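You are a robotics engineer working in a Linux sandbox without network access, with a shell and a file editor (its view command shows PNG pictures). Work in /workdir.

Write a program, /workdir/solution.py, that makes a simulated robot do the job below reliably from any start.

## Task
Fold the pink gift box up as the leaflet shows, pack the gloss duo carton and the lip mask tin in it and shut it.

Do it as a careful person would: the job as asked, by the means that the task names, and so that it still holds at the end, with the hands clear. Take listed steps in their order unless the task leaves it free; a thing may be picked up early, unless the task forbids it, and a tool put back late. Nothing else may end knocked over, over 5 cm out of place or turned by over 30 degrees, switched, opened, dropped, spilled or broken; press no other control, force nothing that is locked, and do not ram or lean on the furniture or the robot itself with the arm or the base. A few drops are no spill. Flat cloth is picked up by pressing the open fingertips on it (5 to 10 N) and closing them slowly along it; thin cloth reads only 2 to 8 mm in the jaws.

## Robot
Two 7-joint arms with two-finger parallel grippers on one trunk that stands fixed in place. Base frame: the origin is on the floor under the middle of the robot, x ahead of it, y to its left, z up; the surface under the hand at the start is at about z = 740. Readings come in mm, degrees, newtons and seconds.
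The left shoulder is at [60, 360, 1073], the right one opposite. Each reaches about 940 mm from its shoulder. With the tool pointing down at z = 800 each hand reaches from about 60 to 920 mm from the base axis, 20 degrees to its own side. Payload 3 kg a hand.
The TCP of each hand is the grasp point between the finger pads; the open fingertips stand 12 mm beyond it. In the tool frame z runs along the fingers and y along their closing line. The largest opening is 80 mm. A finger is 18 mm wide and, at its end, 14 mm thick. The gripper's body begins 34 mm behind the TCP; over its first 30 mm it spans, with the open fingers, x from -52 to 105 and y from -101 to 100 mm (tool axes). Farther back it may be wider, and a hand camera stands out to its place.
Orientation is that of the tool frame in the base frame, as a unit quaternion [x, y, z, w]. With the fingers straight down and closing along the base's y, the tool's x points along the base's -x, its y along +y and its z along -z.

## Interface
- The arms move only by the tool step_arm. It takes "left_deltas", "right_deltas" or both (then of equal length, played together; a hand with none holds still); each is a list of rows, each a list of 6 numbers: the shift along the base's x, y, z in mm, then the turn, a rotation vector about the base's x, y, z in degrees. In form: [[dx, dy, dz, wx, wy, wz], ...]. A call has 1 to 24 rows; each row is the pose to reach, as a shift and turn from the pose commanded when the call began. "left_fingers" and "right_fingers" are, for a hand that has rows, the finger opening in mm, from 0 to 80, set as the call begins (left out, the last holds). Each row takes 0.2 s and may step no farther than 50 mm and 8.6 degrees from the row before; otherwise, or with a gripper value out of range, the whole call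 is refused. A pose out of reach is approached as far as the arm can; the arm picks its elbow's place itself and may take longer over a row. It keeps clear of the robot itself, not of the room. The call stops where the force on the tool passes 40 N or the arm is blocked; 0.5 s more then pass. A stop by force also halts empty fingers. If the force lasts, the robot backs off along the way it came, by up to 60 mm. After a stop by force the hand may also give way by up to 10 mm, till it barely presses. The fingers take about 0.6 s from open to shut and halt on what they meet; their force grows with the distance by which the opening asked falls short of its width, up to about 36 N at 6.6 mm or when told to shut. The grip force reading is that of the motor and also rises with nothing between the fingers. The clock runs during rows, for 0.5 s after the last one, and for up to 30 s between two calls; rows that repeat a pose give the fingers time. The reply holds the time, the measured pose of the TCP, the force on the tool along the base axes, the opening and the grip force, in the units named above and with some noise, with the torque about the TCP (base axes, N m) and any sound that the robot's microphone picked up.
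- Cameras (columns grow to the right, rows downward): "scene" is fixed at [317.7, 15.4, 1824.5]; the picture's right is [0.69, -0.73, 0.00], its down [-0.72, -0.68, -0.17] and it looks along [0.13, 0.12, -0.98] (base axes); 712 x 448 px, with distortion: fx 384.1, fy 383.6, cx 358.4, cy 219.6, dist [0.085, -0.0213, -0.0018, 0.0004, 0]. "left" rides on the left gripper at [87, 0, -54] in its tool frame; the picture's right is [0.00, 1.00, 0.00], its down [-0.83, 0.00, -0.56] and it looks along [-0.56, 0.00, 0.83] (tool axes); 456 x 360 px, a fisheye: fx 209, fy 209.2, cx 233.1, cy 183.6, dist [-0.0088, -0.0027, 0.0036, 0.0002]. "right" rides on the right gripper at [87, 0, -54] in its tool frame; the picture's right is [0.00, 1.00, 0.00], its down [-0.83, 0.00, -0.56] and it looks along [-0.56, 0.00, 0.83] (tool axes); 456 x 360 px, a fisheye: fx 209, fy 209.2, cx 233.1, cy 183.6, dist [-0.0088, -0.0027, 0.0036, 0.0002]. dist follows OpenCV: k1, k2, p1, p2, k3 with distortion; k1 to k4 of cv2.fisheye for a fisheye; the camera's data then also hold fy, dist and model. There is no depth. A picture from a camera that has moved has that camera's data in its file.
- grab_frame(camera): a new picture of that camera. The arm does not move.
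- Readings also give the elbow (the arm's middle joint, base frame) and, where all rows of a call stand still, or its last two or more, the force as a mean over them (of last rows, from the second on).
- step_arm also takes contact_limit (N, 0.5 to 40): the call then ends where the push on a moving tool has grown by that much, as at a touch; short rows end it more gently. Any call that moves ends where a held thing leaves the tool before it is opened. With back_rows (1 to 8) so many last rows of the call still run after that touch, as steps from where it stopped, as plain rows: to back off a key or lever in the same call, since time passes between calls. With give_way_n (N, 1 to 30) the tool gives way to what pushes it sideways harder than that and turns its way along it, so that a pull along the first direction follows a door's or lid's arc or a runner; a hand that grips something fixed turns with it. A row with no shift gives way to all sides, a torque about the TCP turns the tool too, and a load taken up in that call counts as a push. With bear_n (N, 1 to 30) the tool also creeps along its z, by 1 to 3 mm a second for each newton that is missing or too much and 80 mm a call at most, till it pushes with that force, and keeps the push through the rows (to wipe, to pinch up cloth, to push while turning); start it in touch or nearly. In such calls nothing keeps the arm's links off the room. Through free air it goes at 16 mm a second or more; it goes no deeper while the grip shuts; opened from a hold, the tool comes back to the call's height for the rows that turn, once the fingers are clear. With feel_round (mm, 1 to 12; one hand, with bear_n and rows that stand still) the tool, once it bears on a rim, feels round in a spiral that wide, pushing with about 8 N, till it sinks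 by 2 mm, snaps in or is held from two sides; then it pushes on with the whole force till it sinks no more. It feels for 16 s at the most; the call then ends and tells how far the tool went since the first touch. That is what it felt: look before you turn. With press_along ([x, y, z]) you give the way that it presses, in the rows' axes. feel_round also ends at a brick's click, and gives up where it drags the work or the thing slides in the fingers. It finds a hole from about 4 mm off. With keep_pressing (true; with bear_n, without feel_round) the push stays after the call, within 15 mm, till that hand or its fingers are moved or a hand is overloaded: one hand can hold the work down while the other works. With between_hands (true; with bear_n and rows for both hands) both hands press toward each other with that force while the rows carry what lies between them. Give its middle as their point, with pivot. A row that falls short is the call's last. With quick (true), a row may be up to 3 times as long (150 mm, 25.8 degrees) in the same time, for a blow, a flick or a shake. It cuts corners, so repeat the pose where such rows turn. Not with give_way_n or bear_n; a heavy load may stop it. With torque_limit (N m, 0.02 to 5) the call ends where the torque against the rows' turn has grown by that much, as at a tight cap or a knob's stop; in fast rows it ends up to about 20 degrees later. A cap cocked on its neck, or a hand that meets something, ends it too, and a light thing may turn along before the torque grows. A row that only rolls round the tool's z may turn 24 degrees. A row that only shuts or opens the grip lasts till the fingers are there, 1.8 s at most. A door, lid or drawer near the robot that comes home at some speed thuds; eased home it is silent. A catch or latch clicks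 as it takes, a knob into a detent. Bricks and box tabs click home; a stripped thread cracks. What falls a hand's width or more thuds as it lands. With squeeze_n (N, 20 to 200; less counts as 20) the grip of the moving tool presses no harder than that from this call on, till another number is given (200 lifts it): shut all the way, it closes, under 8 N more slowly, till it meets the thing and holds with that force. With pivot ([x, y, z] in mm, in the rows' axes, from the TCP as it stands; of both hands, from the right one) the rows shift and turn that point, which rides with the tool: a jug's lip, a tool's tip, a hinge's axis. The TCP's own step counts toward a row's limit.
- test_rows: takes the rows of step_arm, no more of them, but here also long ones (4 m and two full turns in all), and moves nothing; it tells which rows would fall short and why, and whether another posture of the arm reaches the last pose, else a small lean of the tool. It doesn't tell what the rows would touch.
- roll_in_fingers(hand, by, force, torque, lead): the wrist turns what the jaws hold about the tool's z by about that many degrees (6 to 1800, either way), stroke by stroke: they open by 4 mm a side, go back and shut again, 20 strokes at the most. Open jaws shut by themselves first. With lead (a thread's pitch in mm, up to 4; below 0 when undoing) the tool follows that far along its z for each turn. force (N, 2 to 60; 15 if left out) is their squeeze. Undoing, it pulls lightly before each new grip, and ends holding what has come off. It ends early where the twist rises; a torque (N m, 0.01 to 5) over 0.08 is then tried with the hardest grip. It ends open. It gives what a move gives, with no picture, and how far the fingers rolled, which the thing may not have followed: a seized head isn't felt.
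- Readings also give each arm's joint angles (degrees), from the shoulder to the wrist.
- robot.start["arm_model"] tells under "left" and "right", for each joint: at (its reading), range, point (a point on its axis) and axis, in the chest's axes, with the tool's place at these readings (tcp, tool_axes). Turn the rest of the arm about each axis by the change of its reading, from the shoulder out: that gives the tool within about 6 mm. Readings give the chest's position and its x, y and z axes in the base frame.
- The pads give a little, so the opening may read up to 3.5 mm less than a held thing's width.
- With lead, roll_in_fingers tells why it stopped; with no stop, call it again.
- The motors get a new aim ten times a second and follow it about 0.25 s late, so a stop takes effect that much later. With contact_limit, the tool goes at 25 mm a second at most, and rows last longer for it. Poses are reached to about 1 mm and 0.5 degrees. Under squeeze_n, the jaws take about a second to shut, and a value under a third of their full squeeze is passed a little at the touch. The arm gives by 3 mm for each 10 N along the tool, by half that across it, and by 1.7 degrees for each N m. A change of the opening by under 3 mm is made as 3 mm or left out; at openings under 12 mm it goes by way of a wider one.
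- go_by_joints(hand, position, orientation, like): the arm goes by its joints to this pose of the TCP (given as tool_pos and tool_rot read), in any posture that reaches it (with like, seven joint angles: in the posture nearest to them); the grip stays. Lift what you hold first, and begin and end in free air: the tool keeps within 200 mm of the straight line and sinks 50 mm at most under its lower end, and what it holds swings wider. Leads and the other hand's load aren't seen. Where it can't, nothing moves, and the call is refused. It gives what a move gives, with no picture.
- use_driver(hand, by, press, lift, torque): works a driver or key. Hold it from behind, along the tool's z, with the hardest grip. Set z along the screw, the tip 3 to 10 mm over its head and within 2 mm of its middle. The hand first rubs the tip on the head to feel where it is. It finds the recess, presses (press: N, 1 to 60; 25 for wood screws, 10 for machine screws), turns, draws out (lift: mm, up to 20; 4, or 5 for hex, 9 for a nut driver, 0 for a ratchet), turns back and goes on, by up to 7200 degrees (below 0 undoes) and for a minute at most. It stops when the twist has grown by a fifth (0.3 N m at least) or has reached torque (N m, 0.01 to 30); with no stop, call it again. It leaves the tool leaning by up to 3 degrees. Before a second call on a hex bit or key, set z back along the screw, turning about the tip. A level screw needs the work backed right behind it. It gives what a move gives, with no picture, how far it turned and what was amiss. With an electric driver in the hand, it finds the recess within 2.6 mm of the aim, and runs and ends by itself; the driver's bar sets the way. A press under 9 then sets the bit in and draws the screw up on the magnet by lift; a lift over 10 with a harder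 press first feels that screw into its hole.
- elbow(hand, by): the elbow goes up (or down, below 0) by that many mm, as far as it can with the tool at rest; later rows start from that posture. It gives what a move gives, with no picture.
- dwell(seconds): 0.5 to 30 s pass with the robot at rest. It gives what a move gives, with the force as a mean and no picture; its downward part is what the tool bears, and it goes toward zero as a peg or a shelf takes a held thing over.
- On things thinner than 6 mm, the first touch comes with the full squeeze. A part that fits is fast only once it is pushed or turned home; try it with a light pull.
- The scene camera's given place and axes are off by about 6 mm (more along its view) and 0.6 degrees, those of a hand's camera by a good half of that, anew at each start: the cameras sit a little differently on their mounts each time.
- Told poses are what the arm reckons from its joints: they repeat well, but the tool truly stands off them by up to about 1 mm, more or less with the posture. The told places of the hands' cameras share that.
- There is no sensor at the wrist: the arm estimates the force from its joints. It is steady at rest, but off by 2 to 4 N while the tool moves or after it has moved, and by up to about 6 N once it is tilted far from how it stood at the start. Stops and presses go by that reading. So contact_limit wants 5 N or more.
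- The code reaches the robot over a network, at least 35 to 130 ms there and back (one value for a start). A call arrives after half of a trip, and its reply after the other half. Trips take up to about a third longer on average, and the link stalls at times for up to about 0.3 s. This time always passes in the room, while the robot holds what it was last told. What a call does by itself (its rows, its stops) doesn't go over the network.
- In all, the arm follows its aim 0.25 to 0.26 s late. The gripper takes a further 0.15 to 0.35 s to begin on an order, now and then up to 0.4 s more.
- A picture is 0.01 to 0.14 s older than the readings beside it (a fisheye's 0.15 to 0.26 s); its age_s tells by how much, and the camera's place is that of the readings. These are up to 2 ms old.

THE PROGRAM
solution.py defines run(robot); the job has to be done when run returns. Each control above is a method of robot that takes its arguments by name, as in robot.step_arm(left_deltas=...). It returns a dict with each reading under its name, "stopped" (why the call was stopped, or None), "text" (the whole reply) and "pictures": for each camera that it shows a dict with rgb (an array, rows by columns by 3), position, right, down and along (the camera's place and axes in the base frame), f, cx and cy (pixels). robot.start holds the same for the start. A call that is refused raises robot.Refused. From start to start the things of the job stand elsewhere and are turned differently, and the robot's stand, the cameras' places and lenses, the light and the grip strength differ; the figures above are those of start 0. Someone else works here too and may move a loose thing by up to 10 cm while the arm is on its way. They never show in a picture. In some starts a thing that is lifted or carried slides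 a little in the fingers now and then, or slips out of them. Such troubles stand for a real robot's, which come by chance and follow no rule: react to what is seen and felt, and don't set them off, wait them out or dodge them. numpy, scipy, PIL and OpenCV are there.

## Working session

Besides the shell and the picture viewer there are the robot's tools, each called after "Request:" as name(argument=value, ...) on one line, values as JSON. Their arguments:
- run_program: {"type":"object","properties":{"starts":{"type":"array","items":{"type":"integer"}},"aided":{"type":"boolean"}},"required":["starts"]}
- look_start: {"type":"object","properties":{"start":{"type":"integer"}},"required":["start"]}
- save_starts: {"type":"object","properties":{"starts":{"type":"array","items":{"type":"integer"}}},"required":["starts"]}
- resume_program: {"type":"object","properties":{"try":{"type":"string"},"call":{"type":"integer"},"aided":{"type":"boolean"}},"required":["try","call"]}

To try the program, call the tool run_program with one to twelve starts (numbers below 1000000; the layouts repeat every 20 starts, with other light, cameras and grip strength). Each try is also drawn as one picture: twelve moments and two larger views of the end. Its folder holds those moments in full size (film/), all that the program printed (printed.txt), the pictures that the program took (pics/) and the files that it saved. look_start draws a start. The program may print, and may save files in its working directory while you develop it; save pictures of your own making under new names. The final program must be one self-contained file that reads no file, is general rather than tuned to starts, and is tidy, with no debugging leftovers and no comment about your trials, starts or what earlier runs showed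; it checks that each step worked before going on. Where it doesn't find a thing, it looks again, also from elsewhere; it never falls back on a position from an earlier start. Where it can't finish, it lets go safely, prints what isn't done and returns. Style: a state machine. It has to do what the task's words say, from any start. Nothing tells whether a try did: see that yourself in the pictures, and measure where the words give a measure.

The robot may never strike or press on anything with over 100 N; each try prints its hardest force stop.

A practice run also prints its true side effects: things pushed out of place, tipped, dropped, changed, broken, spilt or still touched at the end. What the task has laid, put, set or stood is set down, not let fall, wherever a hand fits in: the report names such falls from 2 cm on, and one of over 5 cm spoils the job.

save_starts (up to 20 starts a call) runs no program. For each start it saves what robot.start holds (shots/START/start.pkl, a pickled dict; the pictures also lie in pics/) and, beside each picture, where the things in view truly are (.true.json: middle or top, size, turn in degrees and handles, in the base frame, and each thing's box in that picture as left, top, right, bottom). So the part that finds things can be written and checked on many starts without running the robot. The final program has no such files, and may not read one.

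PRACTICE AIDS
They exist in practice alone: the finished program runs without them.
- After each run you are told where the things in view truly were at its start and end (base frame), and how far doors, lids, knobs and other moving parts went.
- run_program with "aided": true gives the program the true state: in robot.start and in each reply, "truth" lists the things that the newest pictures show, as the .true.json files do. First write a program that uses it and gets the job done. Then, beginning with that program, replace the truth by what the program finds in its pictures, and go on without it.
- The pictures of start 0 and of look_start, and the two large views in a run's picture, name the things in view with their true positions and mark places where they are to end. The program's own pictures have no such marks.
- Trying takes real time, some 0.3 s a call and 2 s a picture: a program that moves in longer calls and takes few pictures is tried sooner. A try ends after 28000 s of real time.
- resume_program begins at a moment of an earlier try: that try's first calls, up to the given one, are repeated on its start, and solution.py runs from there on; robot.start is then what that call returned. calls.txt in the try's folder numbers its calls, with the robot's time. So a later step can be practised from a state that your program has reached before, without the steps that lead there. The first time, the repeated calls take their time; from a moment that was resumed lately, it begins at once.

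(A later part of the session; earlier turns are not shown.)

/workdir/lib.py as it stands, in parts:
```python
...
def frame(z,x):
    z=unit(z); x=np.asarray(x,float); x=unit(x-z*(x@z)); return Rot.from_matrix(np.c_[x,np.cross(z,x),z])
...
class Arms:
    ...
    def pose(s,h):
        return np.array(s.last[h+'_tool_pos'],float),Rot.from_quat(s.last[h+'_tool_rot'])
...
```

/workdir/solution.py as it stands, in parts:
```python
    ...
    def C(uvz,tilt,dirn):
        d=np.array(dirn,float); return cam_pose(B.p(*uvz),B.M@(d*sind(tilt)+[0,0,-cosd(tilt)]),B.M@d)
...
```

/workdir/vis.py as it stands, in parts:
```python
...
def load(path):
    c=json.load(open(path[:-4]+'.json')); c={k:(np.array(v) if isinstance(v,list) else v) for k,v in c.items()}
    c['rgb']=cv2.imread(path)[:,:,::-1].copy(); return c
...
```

View /workdir/tmp/m.png

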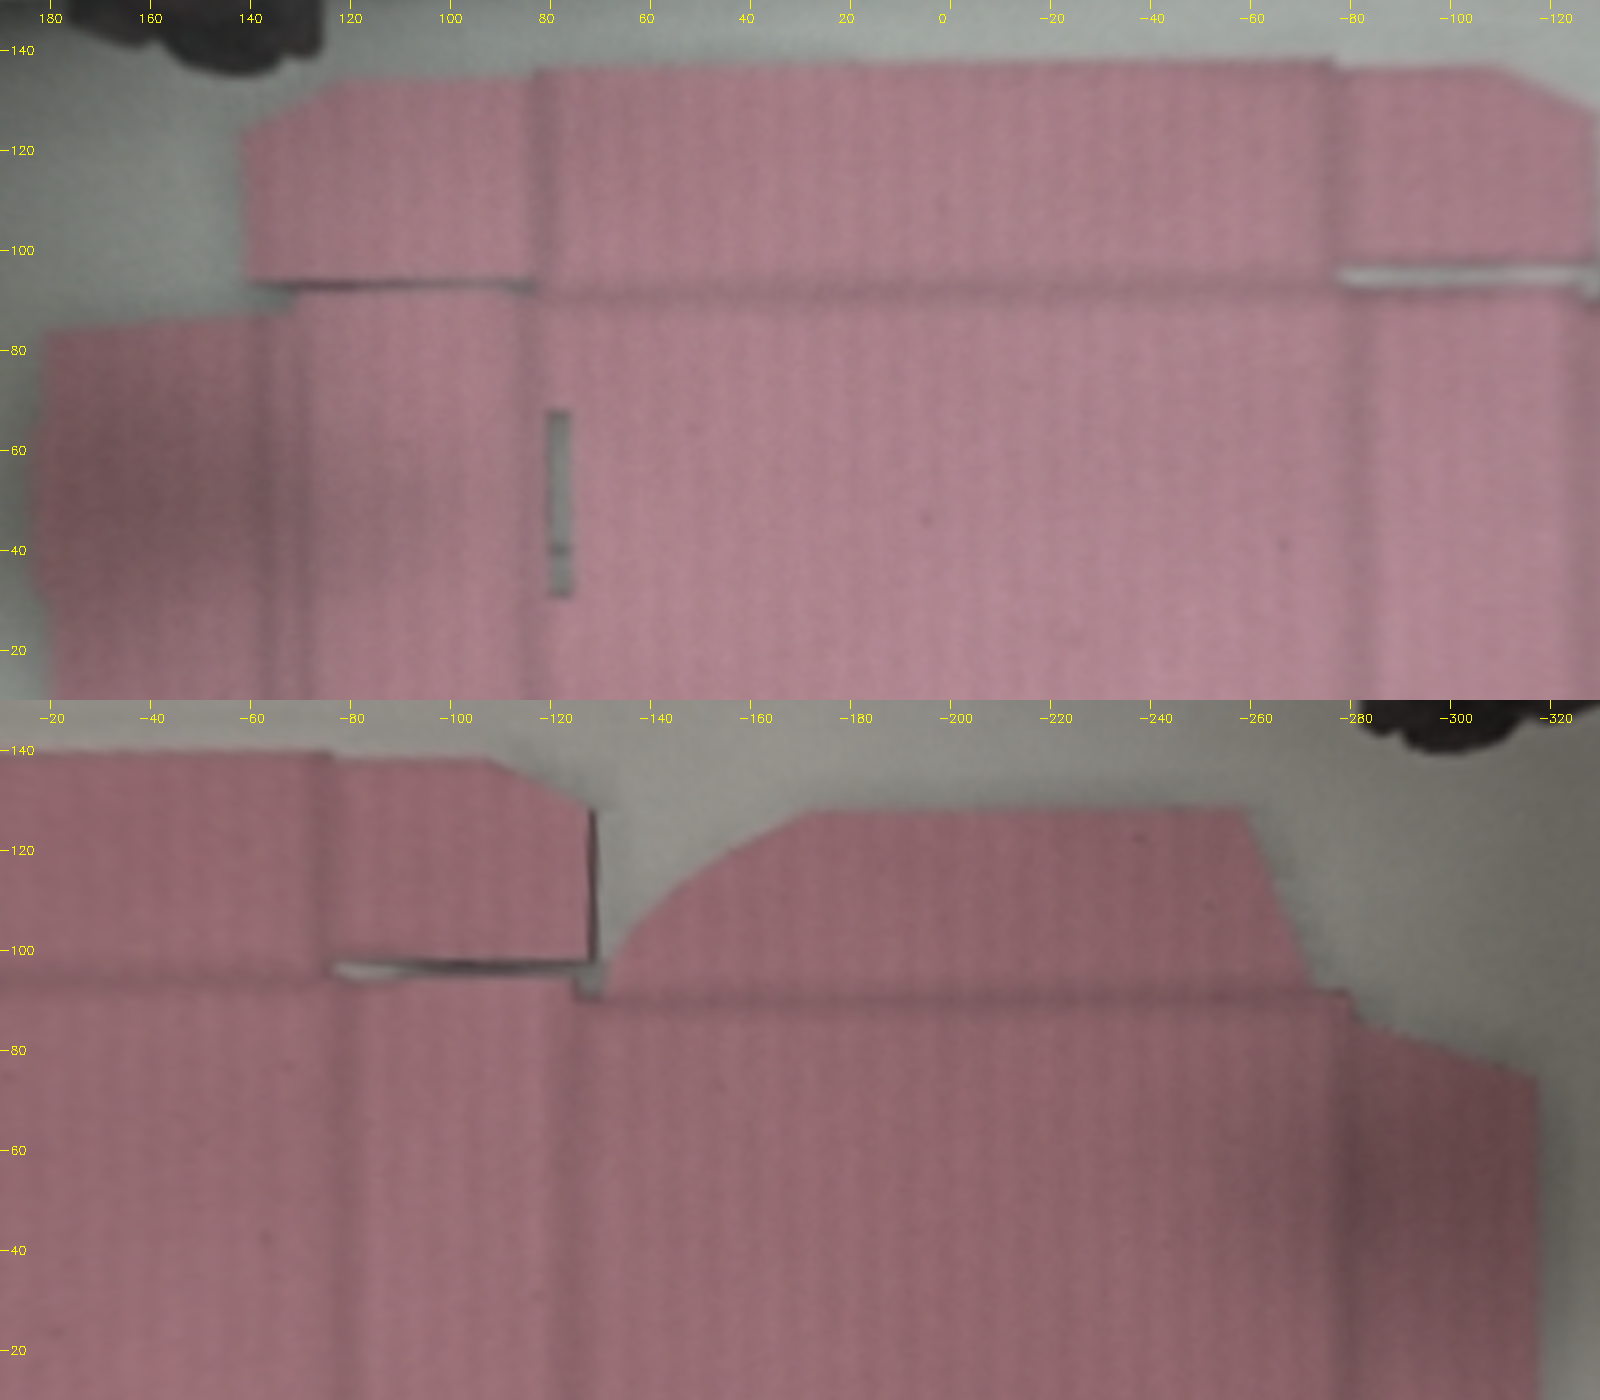

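```bash
mkdir -p /workdir/src; cd /workdir; cat > src/a_base.py <<'EOF'
"""Fold a mailer box from its flat blank, pack a carton and a tin in it and shut it.

Box frame: the origin lies on the table under the middle of the box's floor, v runs toward the
front wall, u across it away from the robot, z up. Lengths are in mm, angles in degrees.
"""
import math
from collections import namedtuple

import cv2
import numpy as np
from scipy.spatial.transform import Rotation

TABLE_Z = 740.0
UP = np.array([0.0, 0.0, 1.0])
HANDS = ("left", "right")
NEAR, FAR = -1, 1


class Trouble(Exception):
    """A step went wrong; it may be tried again after a new look."""


class GiveUp(Exception):
    """The job cannot be finished."""


def sin(degrees):
    return math.sin(math.radians(degrees))


def cos(degrees):
    return math.cos(math.radians(degrees))


def unit(vectors):
    vectors = np.asarray(vectors, float)
    return vectors / (np.linalg.norm(vectors, axis=-1, keepdims=True) + 1e-12)


def turn(axis, degrees):
    return Rotation.from_rotvec(unit(axis) * math.radians(degrees))


def wrap(degrees, period=360):
    return (degrees + period / 2) % period - period / 2


def grid(*axes):
    return np.stack(np.meshgrid(*axes, indexing="ij"), -1)


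EOF
cat > src/b_model.py <<'EOF'
# ---------------------------------------------------------------- the card

HALF_CARD = 1.3
SIDE_HINGE, SIDE_EDGE = 91.5, 137.0
END_HINGE, EAR_HINGE = 81.5, 78.5
TOP_HINGE, INNER_HINGE, INNER_EDGE = 126.5, 133.5, 177.5
LID_HINGE, FLAP_HINGE, FLAP_EDGE = -127.0, -280.0, -316.0
WING_HINGE, WING_EDGE = 87.0, 123.0
WALL = 45.5


class Panel:
    """A convex piece of the blank. Its outline starts and ends on the crease that carries it."""

    def __init__(self, parent, outward, outline, creases=()):
        self.parent = parent
        self.outline = np.array(outline, float)
        self.pivot = np.r_[self.outline[0], HALF_CARD]
        self.axis = np.cross(np.r_[outward, 0.0], UP)
        sides = np.roll(self.outline, -1, 0) - self.outline
        self.normals = unit(sides[:, ::-1] * [1, -1])
        self.normals *= np.sign(((self.outline - self.outline.mean(0)) * self.normals).sum(1))[:, None]
        self.limits = (self.outline * self.normals).sum(1)
        rim = []
        for i, side in enumerate(sides):
            count = int(np.linalg.norm(side) / 5)
            is_cut = i not in creases and i != len(sides) - 1
            for k in range(count if count > 1 else 0):
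                point = self.outline[i] + side * (k + 1) / (count + 1)
                rim.append((*point, HALF_CARD, *self.normals[i], 0, is_cut))
        self.rim = np.array(rim)
        low, high = self.outline.min(0), self.outline.max(0)
        face = grid(np.arange(low[0] + 5, high[0], 14), np.arange(low[1] + 5, high[1], 14), [HALF_CARD]).reshape(-1, 3)
        self.face = face[self.covers(face, -4)]

    def covers(self, points, margin=0):
        return (points[:, :2] @ self.normals.T <= self.limits + margin).all(1)


def cut_blank():
    def mirrored(half):
        return half + [(-u, v) for u, v in half[::-1]]

    panels = {
        "floor": Panel(None, (0, 1), mirrored([(SIDE_HINGE, -END_HINGE), (SIDE_HINGE, END_HINGE)]), (0, 1, 2)),
        "front": Panel("floor", (0, 1), mirrored([(92, END_HINGE), (92, TOP_HINGE)]), (1,)),
        "top": Panel("front", (0, 1), mirrored([(88, TOP_HINGE), (88, INNER_HINGE)]), (1,)),
        "inner": Panel("top", (0, 1), mirrored([(87, INNER_HINGE), (85, INNER_EDGE)])),
        "back": Panel("floor", (0, -1), mirrored([(92, -END_HINGE), (92, LID_HINGE)]), (1,)),
        "lid": Panel("back", (0, -1), mirrored([(WING_HINGE, LID_HINGE), (WING_HINGE, FLAP_HINGE)]), (0, 1, 2)),
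        "flap": Panel("lid", (0, -1), mirrored([(81, FLAP_HINGE), (69.5, FLAP_EDGE)])),
    }
    side = [(SIDE_HINGE, -EAR_HINGE), (SIDE_EDGE, -EAR_HINGE), (SIDE_EDGE, EAR_HINGE), (SIDE_HINGE, EAR_HINGE)]
    front_ear = [(94, EAR_HINGE), (94, 137), (124, 137), (135, 119), (135, EAR_HINGE)]
    back_ear = [(95, -EAR_HINGE), (95, -129), (125, -129), (135, -110), (135, -EAR_HINGE)]
    wing = [(WING_HINGE, -132), (101, -139), (114, -154), (WING_EDGE, -174), (WING_EDGE, -259), (WING_HINGE, -273)]
    for e in (NEAR, FAR):
        flip = np.array([e, 1])
        panels["side", e] = Panel("floor", (e, 0), side * flip, (0, 2))
        panels["front ear", e] = Panel(("side", e), (0, 1), front_ear * flip)
        panels["back ear", e] = Panel(("side", e), (0, -1), back_ear * flip)
        panels["wing", e] = Panel("lid", (e, 0), wing * flip)
    tabs = panels["inner"].rim
    panels["inner"].rim = tabs[(tabs[:, 4] < 0.9) | (abs(abs(tabs[:, 0]) - 49) > 21)]
    return panels


PANELS = cut_blank()
CREASES = [name for name in PANELS if name != "floor"]


class Box:
    """Where the box lies and how far each crease is folded."""

    def __init__(self, x, y, heading, folds=None):
        self.pose = np.array([x, y, heading], float)
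        self.folds = dict(folds) if folds else dict.fromkeys(CREASES, 0.0)

    def copy(self):
        return Box(*self.pose, self.folds)

    @property
    def origin(self):
        return np.r_[self.pose[:2], TABLE_Z]

    @property
    def axes(self):
        v = np.array([cos(self.pose[2]), sin(self.pose[2]), 0])
        u = np.cross(v, UP)
        return np.column_stack([u if u[0] > 0 else -u, v, UP])

    def world(self, points):
        return self.origin + np.asarray(points, float) @ self.axes.T

    def local(self, points):
        return (np.asarray(points, float) - self.origin) @ self.axes

    def frames(self):
        """For each panel, the map (R, t) from the flat blank's coordinates to the base frame."""
        frames = {"floor": (self.axes, self.origin)}
        for name in CREASES:
            panel = PANELS[name]
            R, t = frames[panel.parent]
            fold = cv2.Rodrigues(panel.axis * math.radians(self.folds[name]))[0]
            frames[name] = R @ fold, t + R @ (panel.pivot - fold @ panel.pivot)
        return frames


def first_hit(frames, eye, targets, but=None):
    """Along each ray from the eye, where the card is first met: 1 is at the target, inf nowhere."""
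    nearest = np.full(len(targets), np.inf)
    for name, (R, t) in frames.items():
        if name != but:
            start, rays = (eye - t) @ R, (targets - eye) @ R
            along = (HALF_CARD - start[2]) / (rays[:, 2] + 1e-9)
            met = (along > 0) & (along < nearest) & PANELS[name].covers(start + along[:, None] * rays, 0.5)
            nearest[met] = along[met]
    return nearest


EOF
cat > src/c_view.py <<'EOF'
# ---------------------------------------------------------------- pictures

def hand_boxes(opening, with_camera):
    """Boxes (low and high corner, tool frame) that enclose a hand."""
    gap = opening / 2
    boxes = [((-36, -106, -110), (36, 106, -31))]
    for inner, outer, x, z in ((gap - 2, gap + 18, 12, (-12, 14)), (gap + 2, gap + 48, 16, (-36, -8))):
        boxes += [((-x, inner, z[0]), (x, outer, z[1])), ((-x, -outer, z[0]), (x, -inner, z[1]))]
    if with_camera:
        boxes += [((-58, -30, -120), (112, 30, -36)), ((-80, -80, -350), (80, 80, -110))]
    return np.array(boxes, float)


class View:
    """A hand camera's picture, with its colours measured against the grey of the table."""

    def __init__(self, hand, picture, hands, mount):
        self.hand, self.picture = hand, picture
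        self.hands = [(p, r.as_matrix(), hand_boxes(w, h != hand)) for h, (p, r, w) in hands.items()]
        self.aim(mount)
        rgb = cv2.GaussianBlur(picture["rgb"].astype(np.float32), (0, 0), 0.7) + 4
        red, blue = np.log(rgb[..., 0] / rgb[..., 1]), np.log(rgb[..., 2] / rgb[..., 1])
        grey = (rgb[..., 1] > 60) & (np.hypot(red, blue) < 0.22)
        red0, blue0 = (np.median(red[grey]), np.median(blue[grey])) if grey.any() else (0.0, 0.0)
        self.red, self.blue = red - red0, blue - blue0
        self.light = np.log(rgb.mean(2))
        hue = np.clip((self.blue + 0.2) / 0.12, 0, 1) * np.clip((0.55 - self.blue) / 0.15, 0, 1)
        self.pink = np.clip((self.red - 0.08) / 0.16, 0, 1) * hue
        self.rose = (rgb[..., 0] * math.exp(-red0) - rgb[..., 1]) * hue

    def aim(self, mount):
        """Correct the given camera by its mount's error: a shift and a turn in its own axes."""
        axes = np.column_stack([self.picture[k] for k in ("right", "down", "along")])
        self.eye = np.asarray(self.picture["position"]) + axes @ mount[:3]
        self.axes = axes @ cv2.Rodrigues(np.radians(mount[3:]))[0]

    def project(self, points):
        c, k = self.picture, self.picture["dist"]
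        ray = (points - self.eye) @ self.axes
        radius = np.hypot(ray[..., 0], ray[..., 1]) + 1e-9
        angle = np.arctan2(radius, ray[..., 2])
        a2 = angle * angle
        scale = angle * (1 + a2 * (k[0] + a2 * (k[1] + a2 * (k[2] + a2 * k[3])))) / radius
        return ray[..., :2] * scale[..., None] * [c["f"], c["fy"]] + [c["cx"], c["cy"]]

    def in_frame(self, pixels):
        size = np.array(self.light.shape[::-1])
        return (abs(pixels - size / 2) < size / 2 - 5).all(-1) & (np.linalg.norm(pixels - size / 2, axis=-1) < 0.47 * size[0])

    def sees(self, points):
        """Which points lie in the picture and not behind a hand."""
        seen = self.in_frame(self.project(points))
        for position, R, boxes in self.hands:
            start, rays = (self.eye - position) @ R, (points - self.eye) @ R + 1e-9
            for low, high in boxes:
                a, b = (low - start) / rays, (high - start) / rays
                enter, leave = np.minimum(a, b).max(-1), np.maximum(a, b).min(-1)
                seen &= (enter > leave) | (leave < 0) | (enter > 1)
        return seen

    @staticmethod
    def read(image, pixels):
        flat = pixels.reshape(-1, 2).astype(np.float32)
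        rows = np.resize(flat, (len(flat) // 1024 + 1, 1024, 2)) if len(flat) else np.zeros((1, 1, 2), np.float32)
        values = cv2.remap(image.astype(np.float32, copy=False), rows, None, cv2.INTER_LINEAR)
        return values.ravel()[:len(flat)].reshape(pixels.shape[:-1])

    def at(self, image, points):
        return self.read(image, self.project(points))


# ---------------------------------------------------------------- fitting the box to pictures

Edges = namedtuple("Edges", "name flat pixels normals open_behind beyond")


def visible_edges(frames, view, names):
    """Points of the panels' rims that show as edges, with the picture's outward normal at each."""
    found = []
    for name in names:
        R, t = frames[name]
        rim = PANELS[name].rim
        flat, outward, is_cut = rim[:, :3].copy(), rim[:, 3:6] @ R.T, rim[:, 6] > 0
        rays = unit(flat @ R.T + t - view.eye)
        facing = -rays @ R[:, 2]
        flat[:, 2] += HALF_CARD * np.sign(facing) * is_cut
        along = np.cross(R[:, 2], outward)
        across = unit(np.cross(rays, along))
        across *= np.sign((across * outward).sum(1))[:, None]
        flat += HALF_CARD * (across @ R) * ~is_cut[:, None]
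        points = flat @ R.T + t
        beyond = points + 4 * across
        distance = np.linalg.norm(points - view.eye, axis=1)
        behind = (first_hit(frames, view.eye, beyond, name) - 1) * distance
        keep = (abs(facing) > 0.1) & (first_hit(frames, view.eye, points - across, name) > 1 - 2 / distance)
        keep &= (np.isinf(behind) | (is_cut & (behind > 8))) & view.sees(beyond) & view.sees(points - 3 * across)
        if keep.any():
            points, along, beyond = points[keep], along[keep], beyond[keep]
            pixels = view.project(points)
            normals = unit((view.project(points + along) - pixels)[:, ::-1] * [1, -1])
            normals *= np.sign(((view.project(beyond) - pixels) * normals).sum(1))[:, None]
            found.append(Edges(name, flat[keep], pixels, normals, np.isinf(behind[keep]), beyond))
    return found


def contrast(view, edges, reach):
    """How much the card's colour falls off across each edge, at offsets up to reach pixels."""
    offsets = np.arange(-reach - 1.5, reach + 1.6, 0.5)
    rose = view.read(view.rose, edges.pixels[:, None] + offsets[:, None] * edges.normals[:, None])
    fall = (rose[:, :-6] - rose[:, 6:]) / np.maximum(rose.max(1, keepdims=True), 8)
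    return offsets[3:-3], np.where(edges.open_behind[:, None], fall, abs(fall))


def locate_edges(view, edges, reach):
    """For each edge point, the offset in pixels at which the picture has it, and a weight."""
    offsets, fall = contrast(view, edges, reach)
    best = (fall * (1 - 0.3 * (offsets / reach) ** 2)).argmax(1)
    strength = fall[np.arange(len(fall)), best]
    peak = np.maximum(fall - 0.6 * strength[:, None], 0) * (abs(offsets - offsets[best, None]) <= 1.5)
    weight = np.clip((strength - 0.12) / 0.25, 0, 1) * (abs(offsets[best]) < reach)
    return peak @ offsets / (peak.sum(1) + 1e-9), weight * np.where(edges.open_behind, 1, 0.3)


def refine(box, views, creases=(), reaches=(8, 5, 3, 2.5), mounts=None):
    """Fit the box's pose, the given creases and, if given, the camera mounts to the edges seen.

    Returns the share of the box's outline that the pictures bear out."""
    creases, hands = list(creases), list(mounts or ())
    spread = np.r_[30, 30, 10, [6] * len(creases), ([3] * 3 + [0.35] * 3) * len(hands)]
    values = np.concatenate([box.pose, [box.folds[c] for c in creases]] + [mounts[h] for h in hands])
    prior = np.r_[values[:3 + len(creases)], np.zeros(6 * len(hands))]

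    def apply(values):
        box.pose = values[:3].copy()
        box.folds.update(zip(creases, values[3:]))
        for hand, mount in zip(hands, values[3 + len(creases):].reshape(-1, 6)):
            mounts[hand] = mount.copy()
        for view in views if hands else ():
            view.aim(mounts[view.hand])
        return box.frames()

    def across(frames):
        return np.concatenate([(view.project(e.flat @ frames[e.name][0].T + frames[e.name][1]) * e.normals).sum(1)
                               for view, e in seen])

    for reach in reaches:
        frames = apply(values)
        seen = [(view, e) for view in views for e in visible_edges(frames, view, PANELS)]
        outline = np.concatenate([e.open_behind for _, e in seen] + [[]]) > 0
        if outline.sum() < 30:
            return 0.0
        offsets, weights = map(np.concatenate, zip(*(locate_edges(view, e, reach) for view, e in seen)))
        here = across(frames)
        slopes = np.column_stack([(across(apply(values + step)) - here) / 0.05 for step in 0.05 * np.eye(len(values))])
        change = np.zeros(len(values))
        for scale in np.geomspace(reach, max(0.6, reach / 6), 5):
            misses = offsets - slopes @ change
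            weighted = slopes.T * weights / (1 + (misses / scale) ** 2) ** 2
            change = np.linalg.solve(weighted @ slopes + np.diag(spread ** -2.0),
                                     weighted @ offsets + (prior - values) / spread ** 2)
        values = values + change
    apply(values)
    return float(((abs(offsets - slopes @ change) < 1.5) & (weights > 0.3))[outline].mean())


EOF
cat > build.sh <<'EOF'
#!/bin/bash
cd /workdir; cat src/[a-z]_*.py > core.py
EOF
chmod +x build.sh; ./build.sh
cat > dbg.py <<'EOF'
import pickle,numpy as np,cv2,math
import core as C
np.set_printoptions(precision=2,suppress=True,linewidth=200)
def mkview(d,hand,mount=None):
    o='left' if hand=='right' else 'right'
    return C.View(hand,d,{hand:(*d['tool'],d['w']),o:(*d['other'],d['wo'])},np.zeros(6) if mount is None else mount)
def overlay(box,view,s=2):
    im=cv2.resize(view.picture['rgb'][:,:,::-1],None,fx=s,fy=s,interpolation=cv2.INTER_CUBIC)
    for e in C.visible_edges(box.frames(),view,C.PANELS):
        for p,o in zip(e.pixels,e.open_behind):
            cv2.circle(im,tuple(int(round(x*16)) for x in (p+0.5)*s-0.5),16,(0,255,0) if o else (0,255,255),-1,cv2.LINE_AA,4)
    return im[::-1,::-1].copy()
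def tile(ims,cols):
    h=max(i.shape[0] for i in ims); w=max(i.shape[1] for i in ims)
    ims=[cv2.copyMakeBorder(i,0,h-i.shape[0],0,w-i.shape[1],cv2.BORDER_CONSTANT) for i in ims]
    while len(ims)%cols: ims.append(np.zeros_like(ims[0]))
    cv2.imwrite('/workdir/tmp/m.png',np.vstack([np.hstack(ims[j:j+cols]) for j in range(0,len(ims),cols)]))
EOF
cat > t_cal.py <<'EOF'
from dbg import *
import time
for s in (101,107,116):
    D=pickle.load(open(f'runs/049_start{s}/data.pkl','rb')); b=D['truth2']['pink gift box']
    for keys in (('home','std','rev'),('home2','std2','std3'),('home','std','rev','home2','std2','std3','survey'),('home','std')):
        views=[mkview(D[k+'_'+h],h) for k in keys for h in C.HANDS]
        box=C.Box(*b['centre'][:2],b['yaw']+270); m={h:np.zeros(6) for h in C.HANDS}
        t=time.time(); q=C.refine(box,views,reaches=(10,6,3,2.5,2.5),mounts=m)
        print(s,round(q,2),box.pose-[*b['centre'][:2],b['yaw']+270],m['left'],m['right'],round(time.time()-t,1))
tile([overlay(box,v,2) for v in views],2)
EOF
python t_cal.py
```

```text
101 0.99 [1.   0.05 0.25] [-1.26 -0.73  2.26 -0.03  0.05  0.44] [-1.46  0.36  3.49  0.03  0.29 -0.09] 0.7
101 0.99 [ 0.27 -0.24  0.41] [-0.6  -2.02  1.97 -0.08  0.02  0.29] [-2.46  1.86  3.92  0.34  0.35 -0.16] 0.6
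101 0.99 [ 0.89 -0.02  0.29] [-1.59 -1.11  2.1  -0.06  0.1   0.41] [-2.1   0.65  3.58  0.09  0.35 -0.05] 1.5
101 0.99 [0.8  0.1  0.23] [-1.48 -1.41  1.93 -0.14  0.11  0.47] [-1.53  0.87  3.57  0.18  0.25 -0.04] 0.5
107 0.99 [0.31 0.83 0.14] [ 0.07  1.01  2.36  0.59 -0.16 -0.17] [ 2.93  3.16 -5.75 -0.3  -0.47 -0.27] 0.7
107 0.98 [0.17 0.51 0.19] [-0.11  1.71  2.35  0.85 -0.19 -0.26] [ 3.16  3.03 -5.99 -0.28 -0.63 -0.28] 0.7
107 0.99 [0.42 0.72 0.18] [-0.31  1.37  2.37  0.68 -0.14 -0.21] [ 3.3   2.68 -5.95 -0.38 -0.58 -0.23] 1.5
107 0.99 [0.51 0.97 0.24] [-0.1   1.09  2.1   0.65 -0.07 -0.28] [ 3.25  3.04 -5.78 -0.3  -0.47 -0.29] 0.5
116 0.99 [-0.71 -0.08  0.25] [-0.8  -3.96  1.62 -0.02  0.38 -0.39] [-2.21  2.12 -2.95  0.13  0.06  0.39] 0.7
116 0.99 [-1.17 -0.48  0.41] [-0.19 -4.12  1.57  0.09  0.34 -0.51] [-2.06  3.74 -3.1   0.38 -0.05  0.25] 0.7
116 0.99 [-0.76 -0.23  0.33] [-0.88 -4.42  1.51 -0.06  0.39 -0.46] [-2.08  2.74 -3.39  0.19 -0.    0.39] 1.7
116 0.99 [-0.75 -0.23  0.31] [-0.83 -4.3   1.51 -0.09  0.4  -0.42] [-2.24  2.99 -2.72  0.23  0.04  0.39] 0.5
```

View /workdir/tmp/m.png

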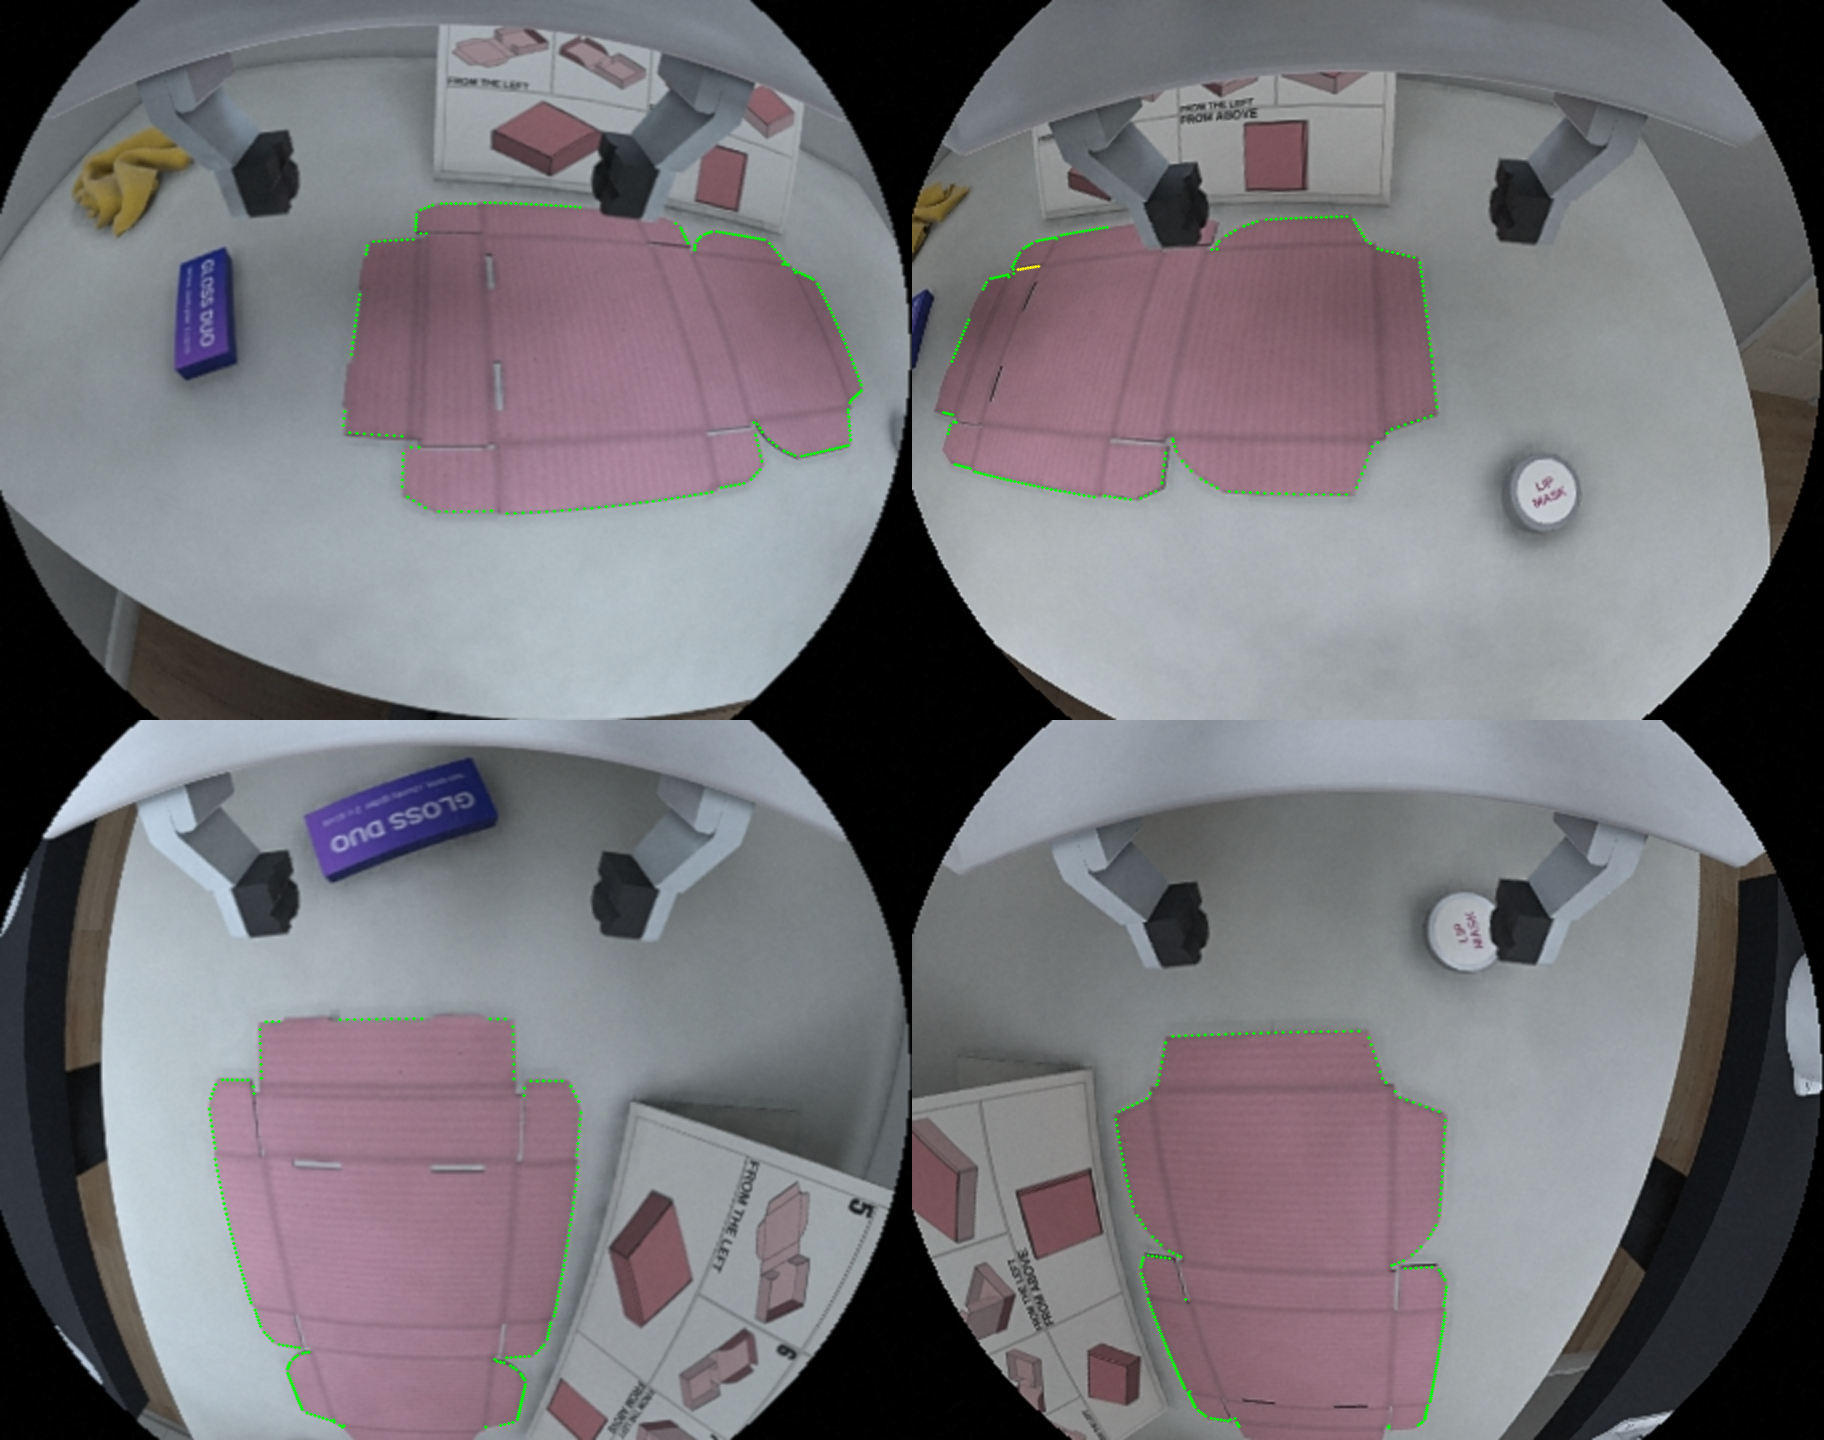

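```bash
cd /workdir; cat > t_shape.py <<'EOF'
from dbg import *
import collections
R=collections.defaultdict(list)
for s in (101,107,116):
    D=pickle.load(open(f'runs/049_start{s}/data.pkl','rb')); b=D['truth2']['pink gift box']
    views=[mkview(D[k+'_'+h],h) for k in ('home','std','rev','home2','std2','std3') for h in C.HANDS]
    box=C.Box(*b['centre'][:2],b['yaw']+270); m={h:np.zeros(6) for h in C.HANDS}
    q=C.refine(box,views,reaches=(10,6,3,2.5,2.5),mounts=m); F=box.frames()
    print(box.pose-[*b['centre'][:2],b['yaw']+270],m)
    for v in views:
        for e in C.visible_edges(F,v,C.PANELS):
            off,w=C.locate_edges(v,e,3); P=C.PANELS[e.name]; Rm,t=F[e.name]
            for f,px,n,o,ww,ob in zip(e.flat,e.pixels,e.normals,off,w,e.open_behind):
                i=np.argmin(abs(P.normals@f[:2]-P.limits)); N=np.r_[P.normals[i],0]
                k=(v.project((f+N)@Rm.T+t)-px)@n
                a,bb=P.outline[i],P.outline[(i+1)%len(P.outline)]
                if ww>0.5 and k>0.55 and ob:
                    key=(e.name if isinstance(e.name,str) else e.name[0],)+tuple(sorted([(abs(a[0]),a[1]),(abs(bb[0]),bb[1])]))
                    p0=np.array(key[1]); p1=np.array(key[2]); ff=np.array([abs(f[0]),f[1]])
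                    R[key].append((o/k,(ff-p0)@(p1-p0)/max(1,(p1-p0)@(p1-p0))))
for k,r in R.items():
    r=np.array(r); c=np.polyfit(r[:,1],r[:,0],1) if np.ptp(r[:,1])>0.2 else [0,np.median(r[:,0])]
    print(k[0],np.array(k[1]),np.array(k[2]),len(r),'%.2f -> %.2f  sd %.2f'%(c[1],c[0]+c[1],r[:,0].std()))
EOF
python t_shape.py
```

```text
[0.87 0.03 0.3 ] {'left': array([-1.5 , -1.05,  2.12, -0.05,  0.08,  0.41]), 'right': array([-2.03,  1.21,  3.77,  0.21,  0.34, -0.08])}
[0.41 0.74 0.19] {'left': array([-0.34,  1.57,  2.41,  0.73, -0.14, -0.21]), 'right': array([ 3.19,  2.93, -5.9 , -0.34, -0.55, -0.28])}
[-0.73 -0.15  0.31] {'left': array([-1.02, -4.19,  1.57, -0.03,  0.41, -0.43]), 'right': array([-1.85,  3.26, -3.2 ,  0.31, -0.04,  0.36])}
inner [ 85.  177.5] [ 85.  177.5] 287 -0.27 -> -0.27  sd 0.60
inner [ 85.  177.5] [ 87.  133.5] 219 1.06 -> 1.81  sd 0.38
lid [  87. -280.] [  87. -127.] 59 -0.20 -> -0.48  sd 0.64
side [137.  -78.5] [137.   78.5] 778 -0.47 -> -0.13  sd 0.27
front ear [94.  78.5] [ 94. 137.] 57 -1.88 -> -1.88  sd 0.56
front ear [ 94. 137.] [124. 137.] 202 0.57 -> 0.51  sd 0.63
front ear [124. 137.] [135. 119.] 97 0.87 -> -0.71  sd 0.49
front ear [135.   78.5] [135. 119.] 142 -0.04 -> -0.05  sd 0.23
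back ear [ 125. -129.] [ 135. -110.] 120 0.21 -> -0.25  sd 0.34
back ear [ 135. -110.] [135.  -78.5] 161 -0.41 -> -0.28  sd 0.30
wing [ 123. -259.] [ 123. -174.] 393 0.58 -> 0.71  sd 0.35
lid [  87. -280.] [  87. -280.] 30 -0.33 -> -0.33  sd 0.53
flap [  69.5 -316. ] [  69.5 -316. ] 372 -0.08 -> -0.08  sd 0.35
flap [  69.5 -316. ] [  81. -280.] 154 0.75 -> 0.80  sd 0.38
back ear [  95. -129.] [ 125. -129.] 111 1.27 -> 1.57  sd 0.40
wing [  87. -132.] [ 101. -139.] 69 0.11 -> 0.44  sd 0.48
wing [ 101. -139.] [ 114. -154.] 72 0.74 -> 0.04  sd 0.43
wing [ 114. -154.] [ 123. -174.] 104 -0.11 -> 1.05  sd 0.49
wing [  87. -273.] [ 123. -259.] 187 -0.02 -> -0.31  sd 0.33
side [ 91.5 -78.5] [137.  -78.5] 3 -0.84 -> 3.45  sd 1.67
```

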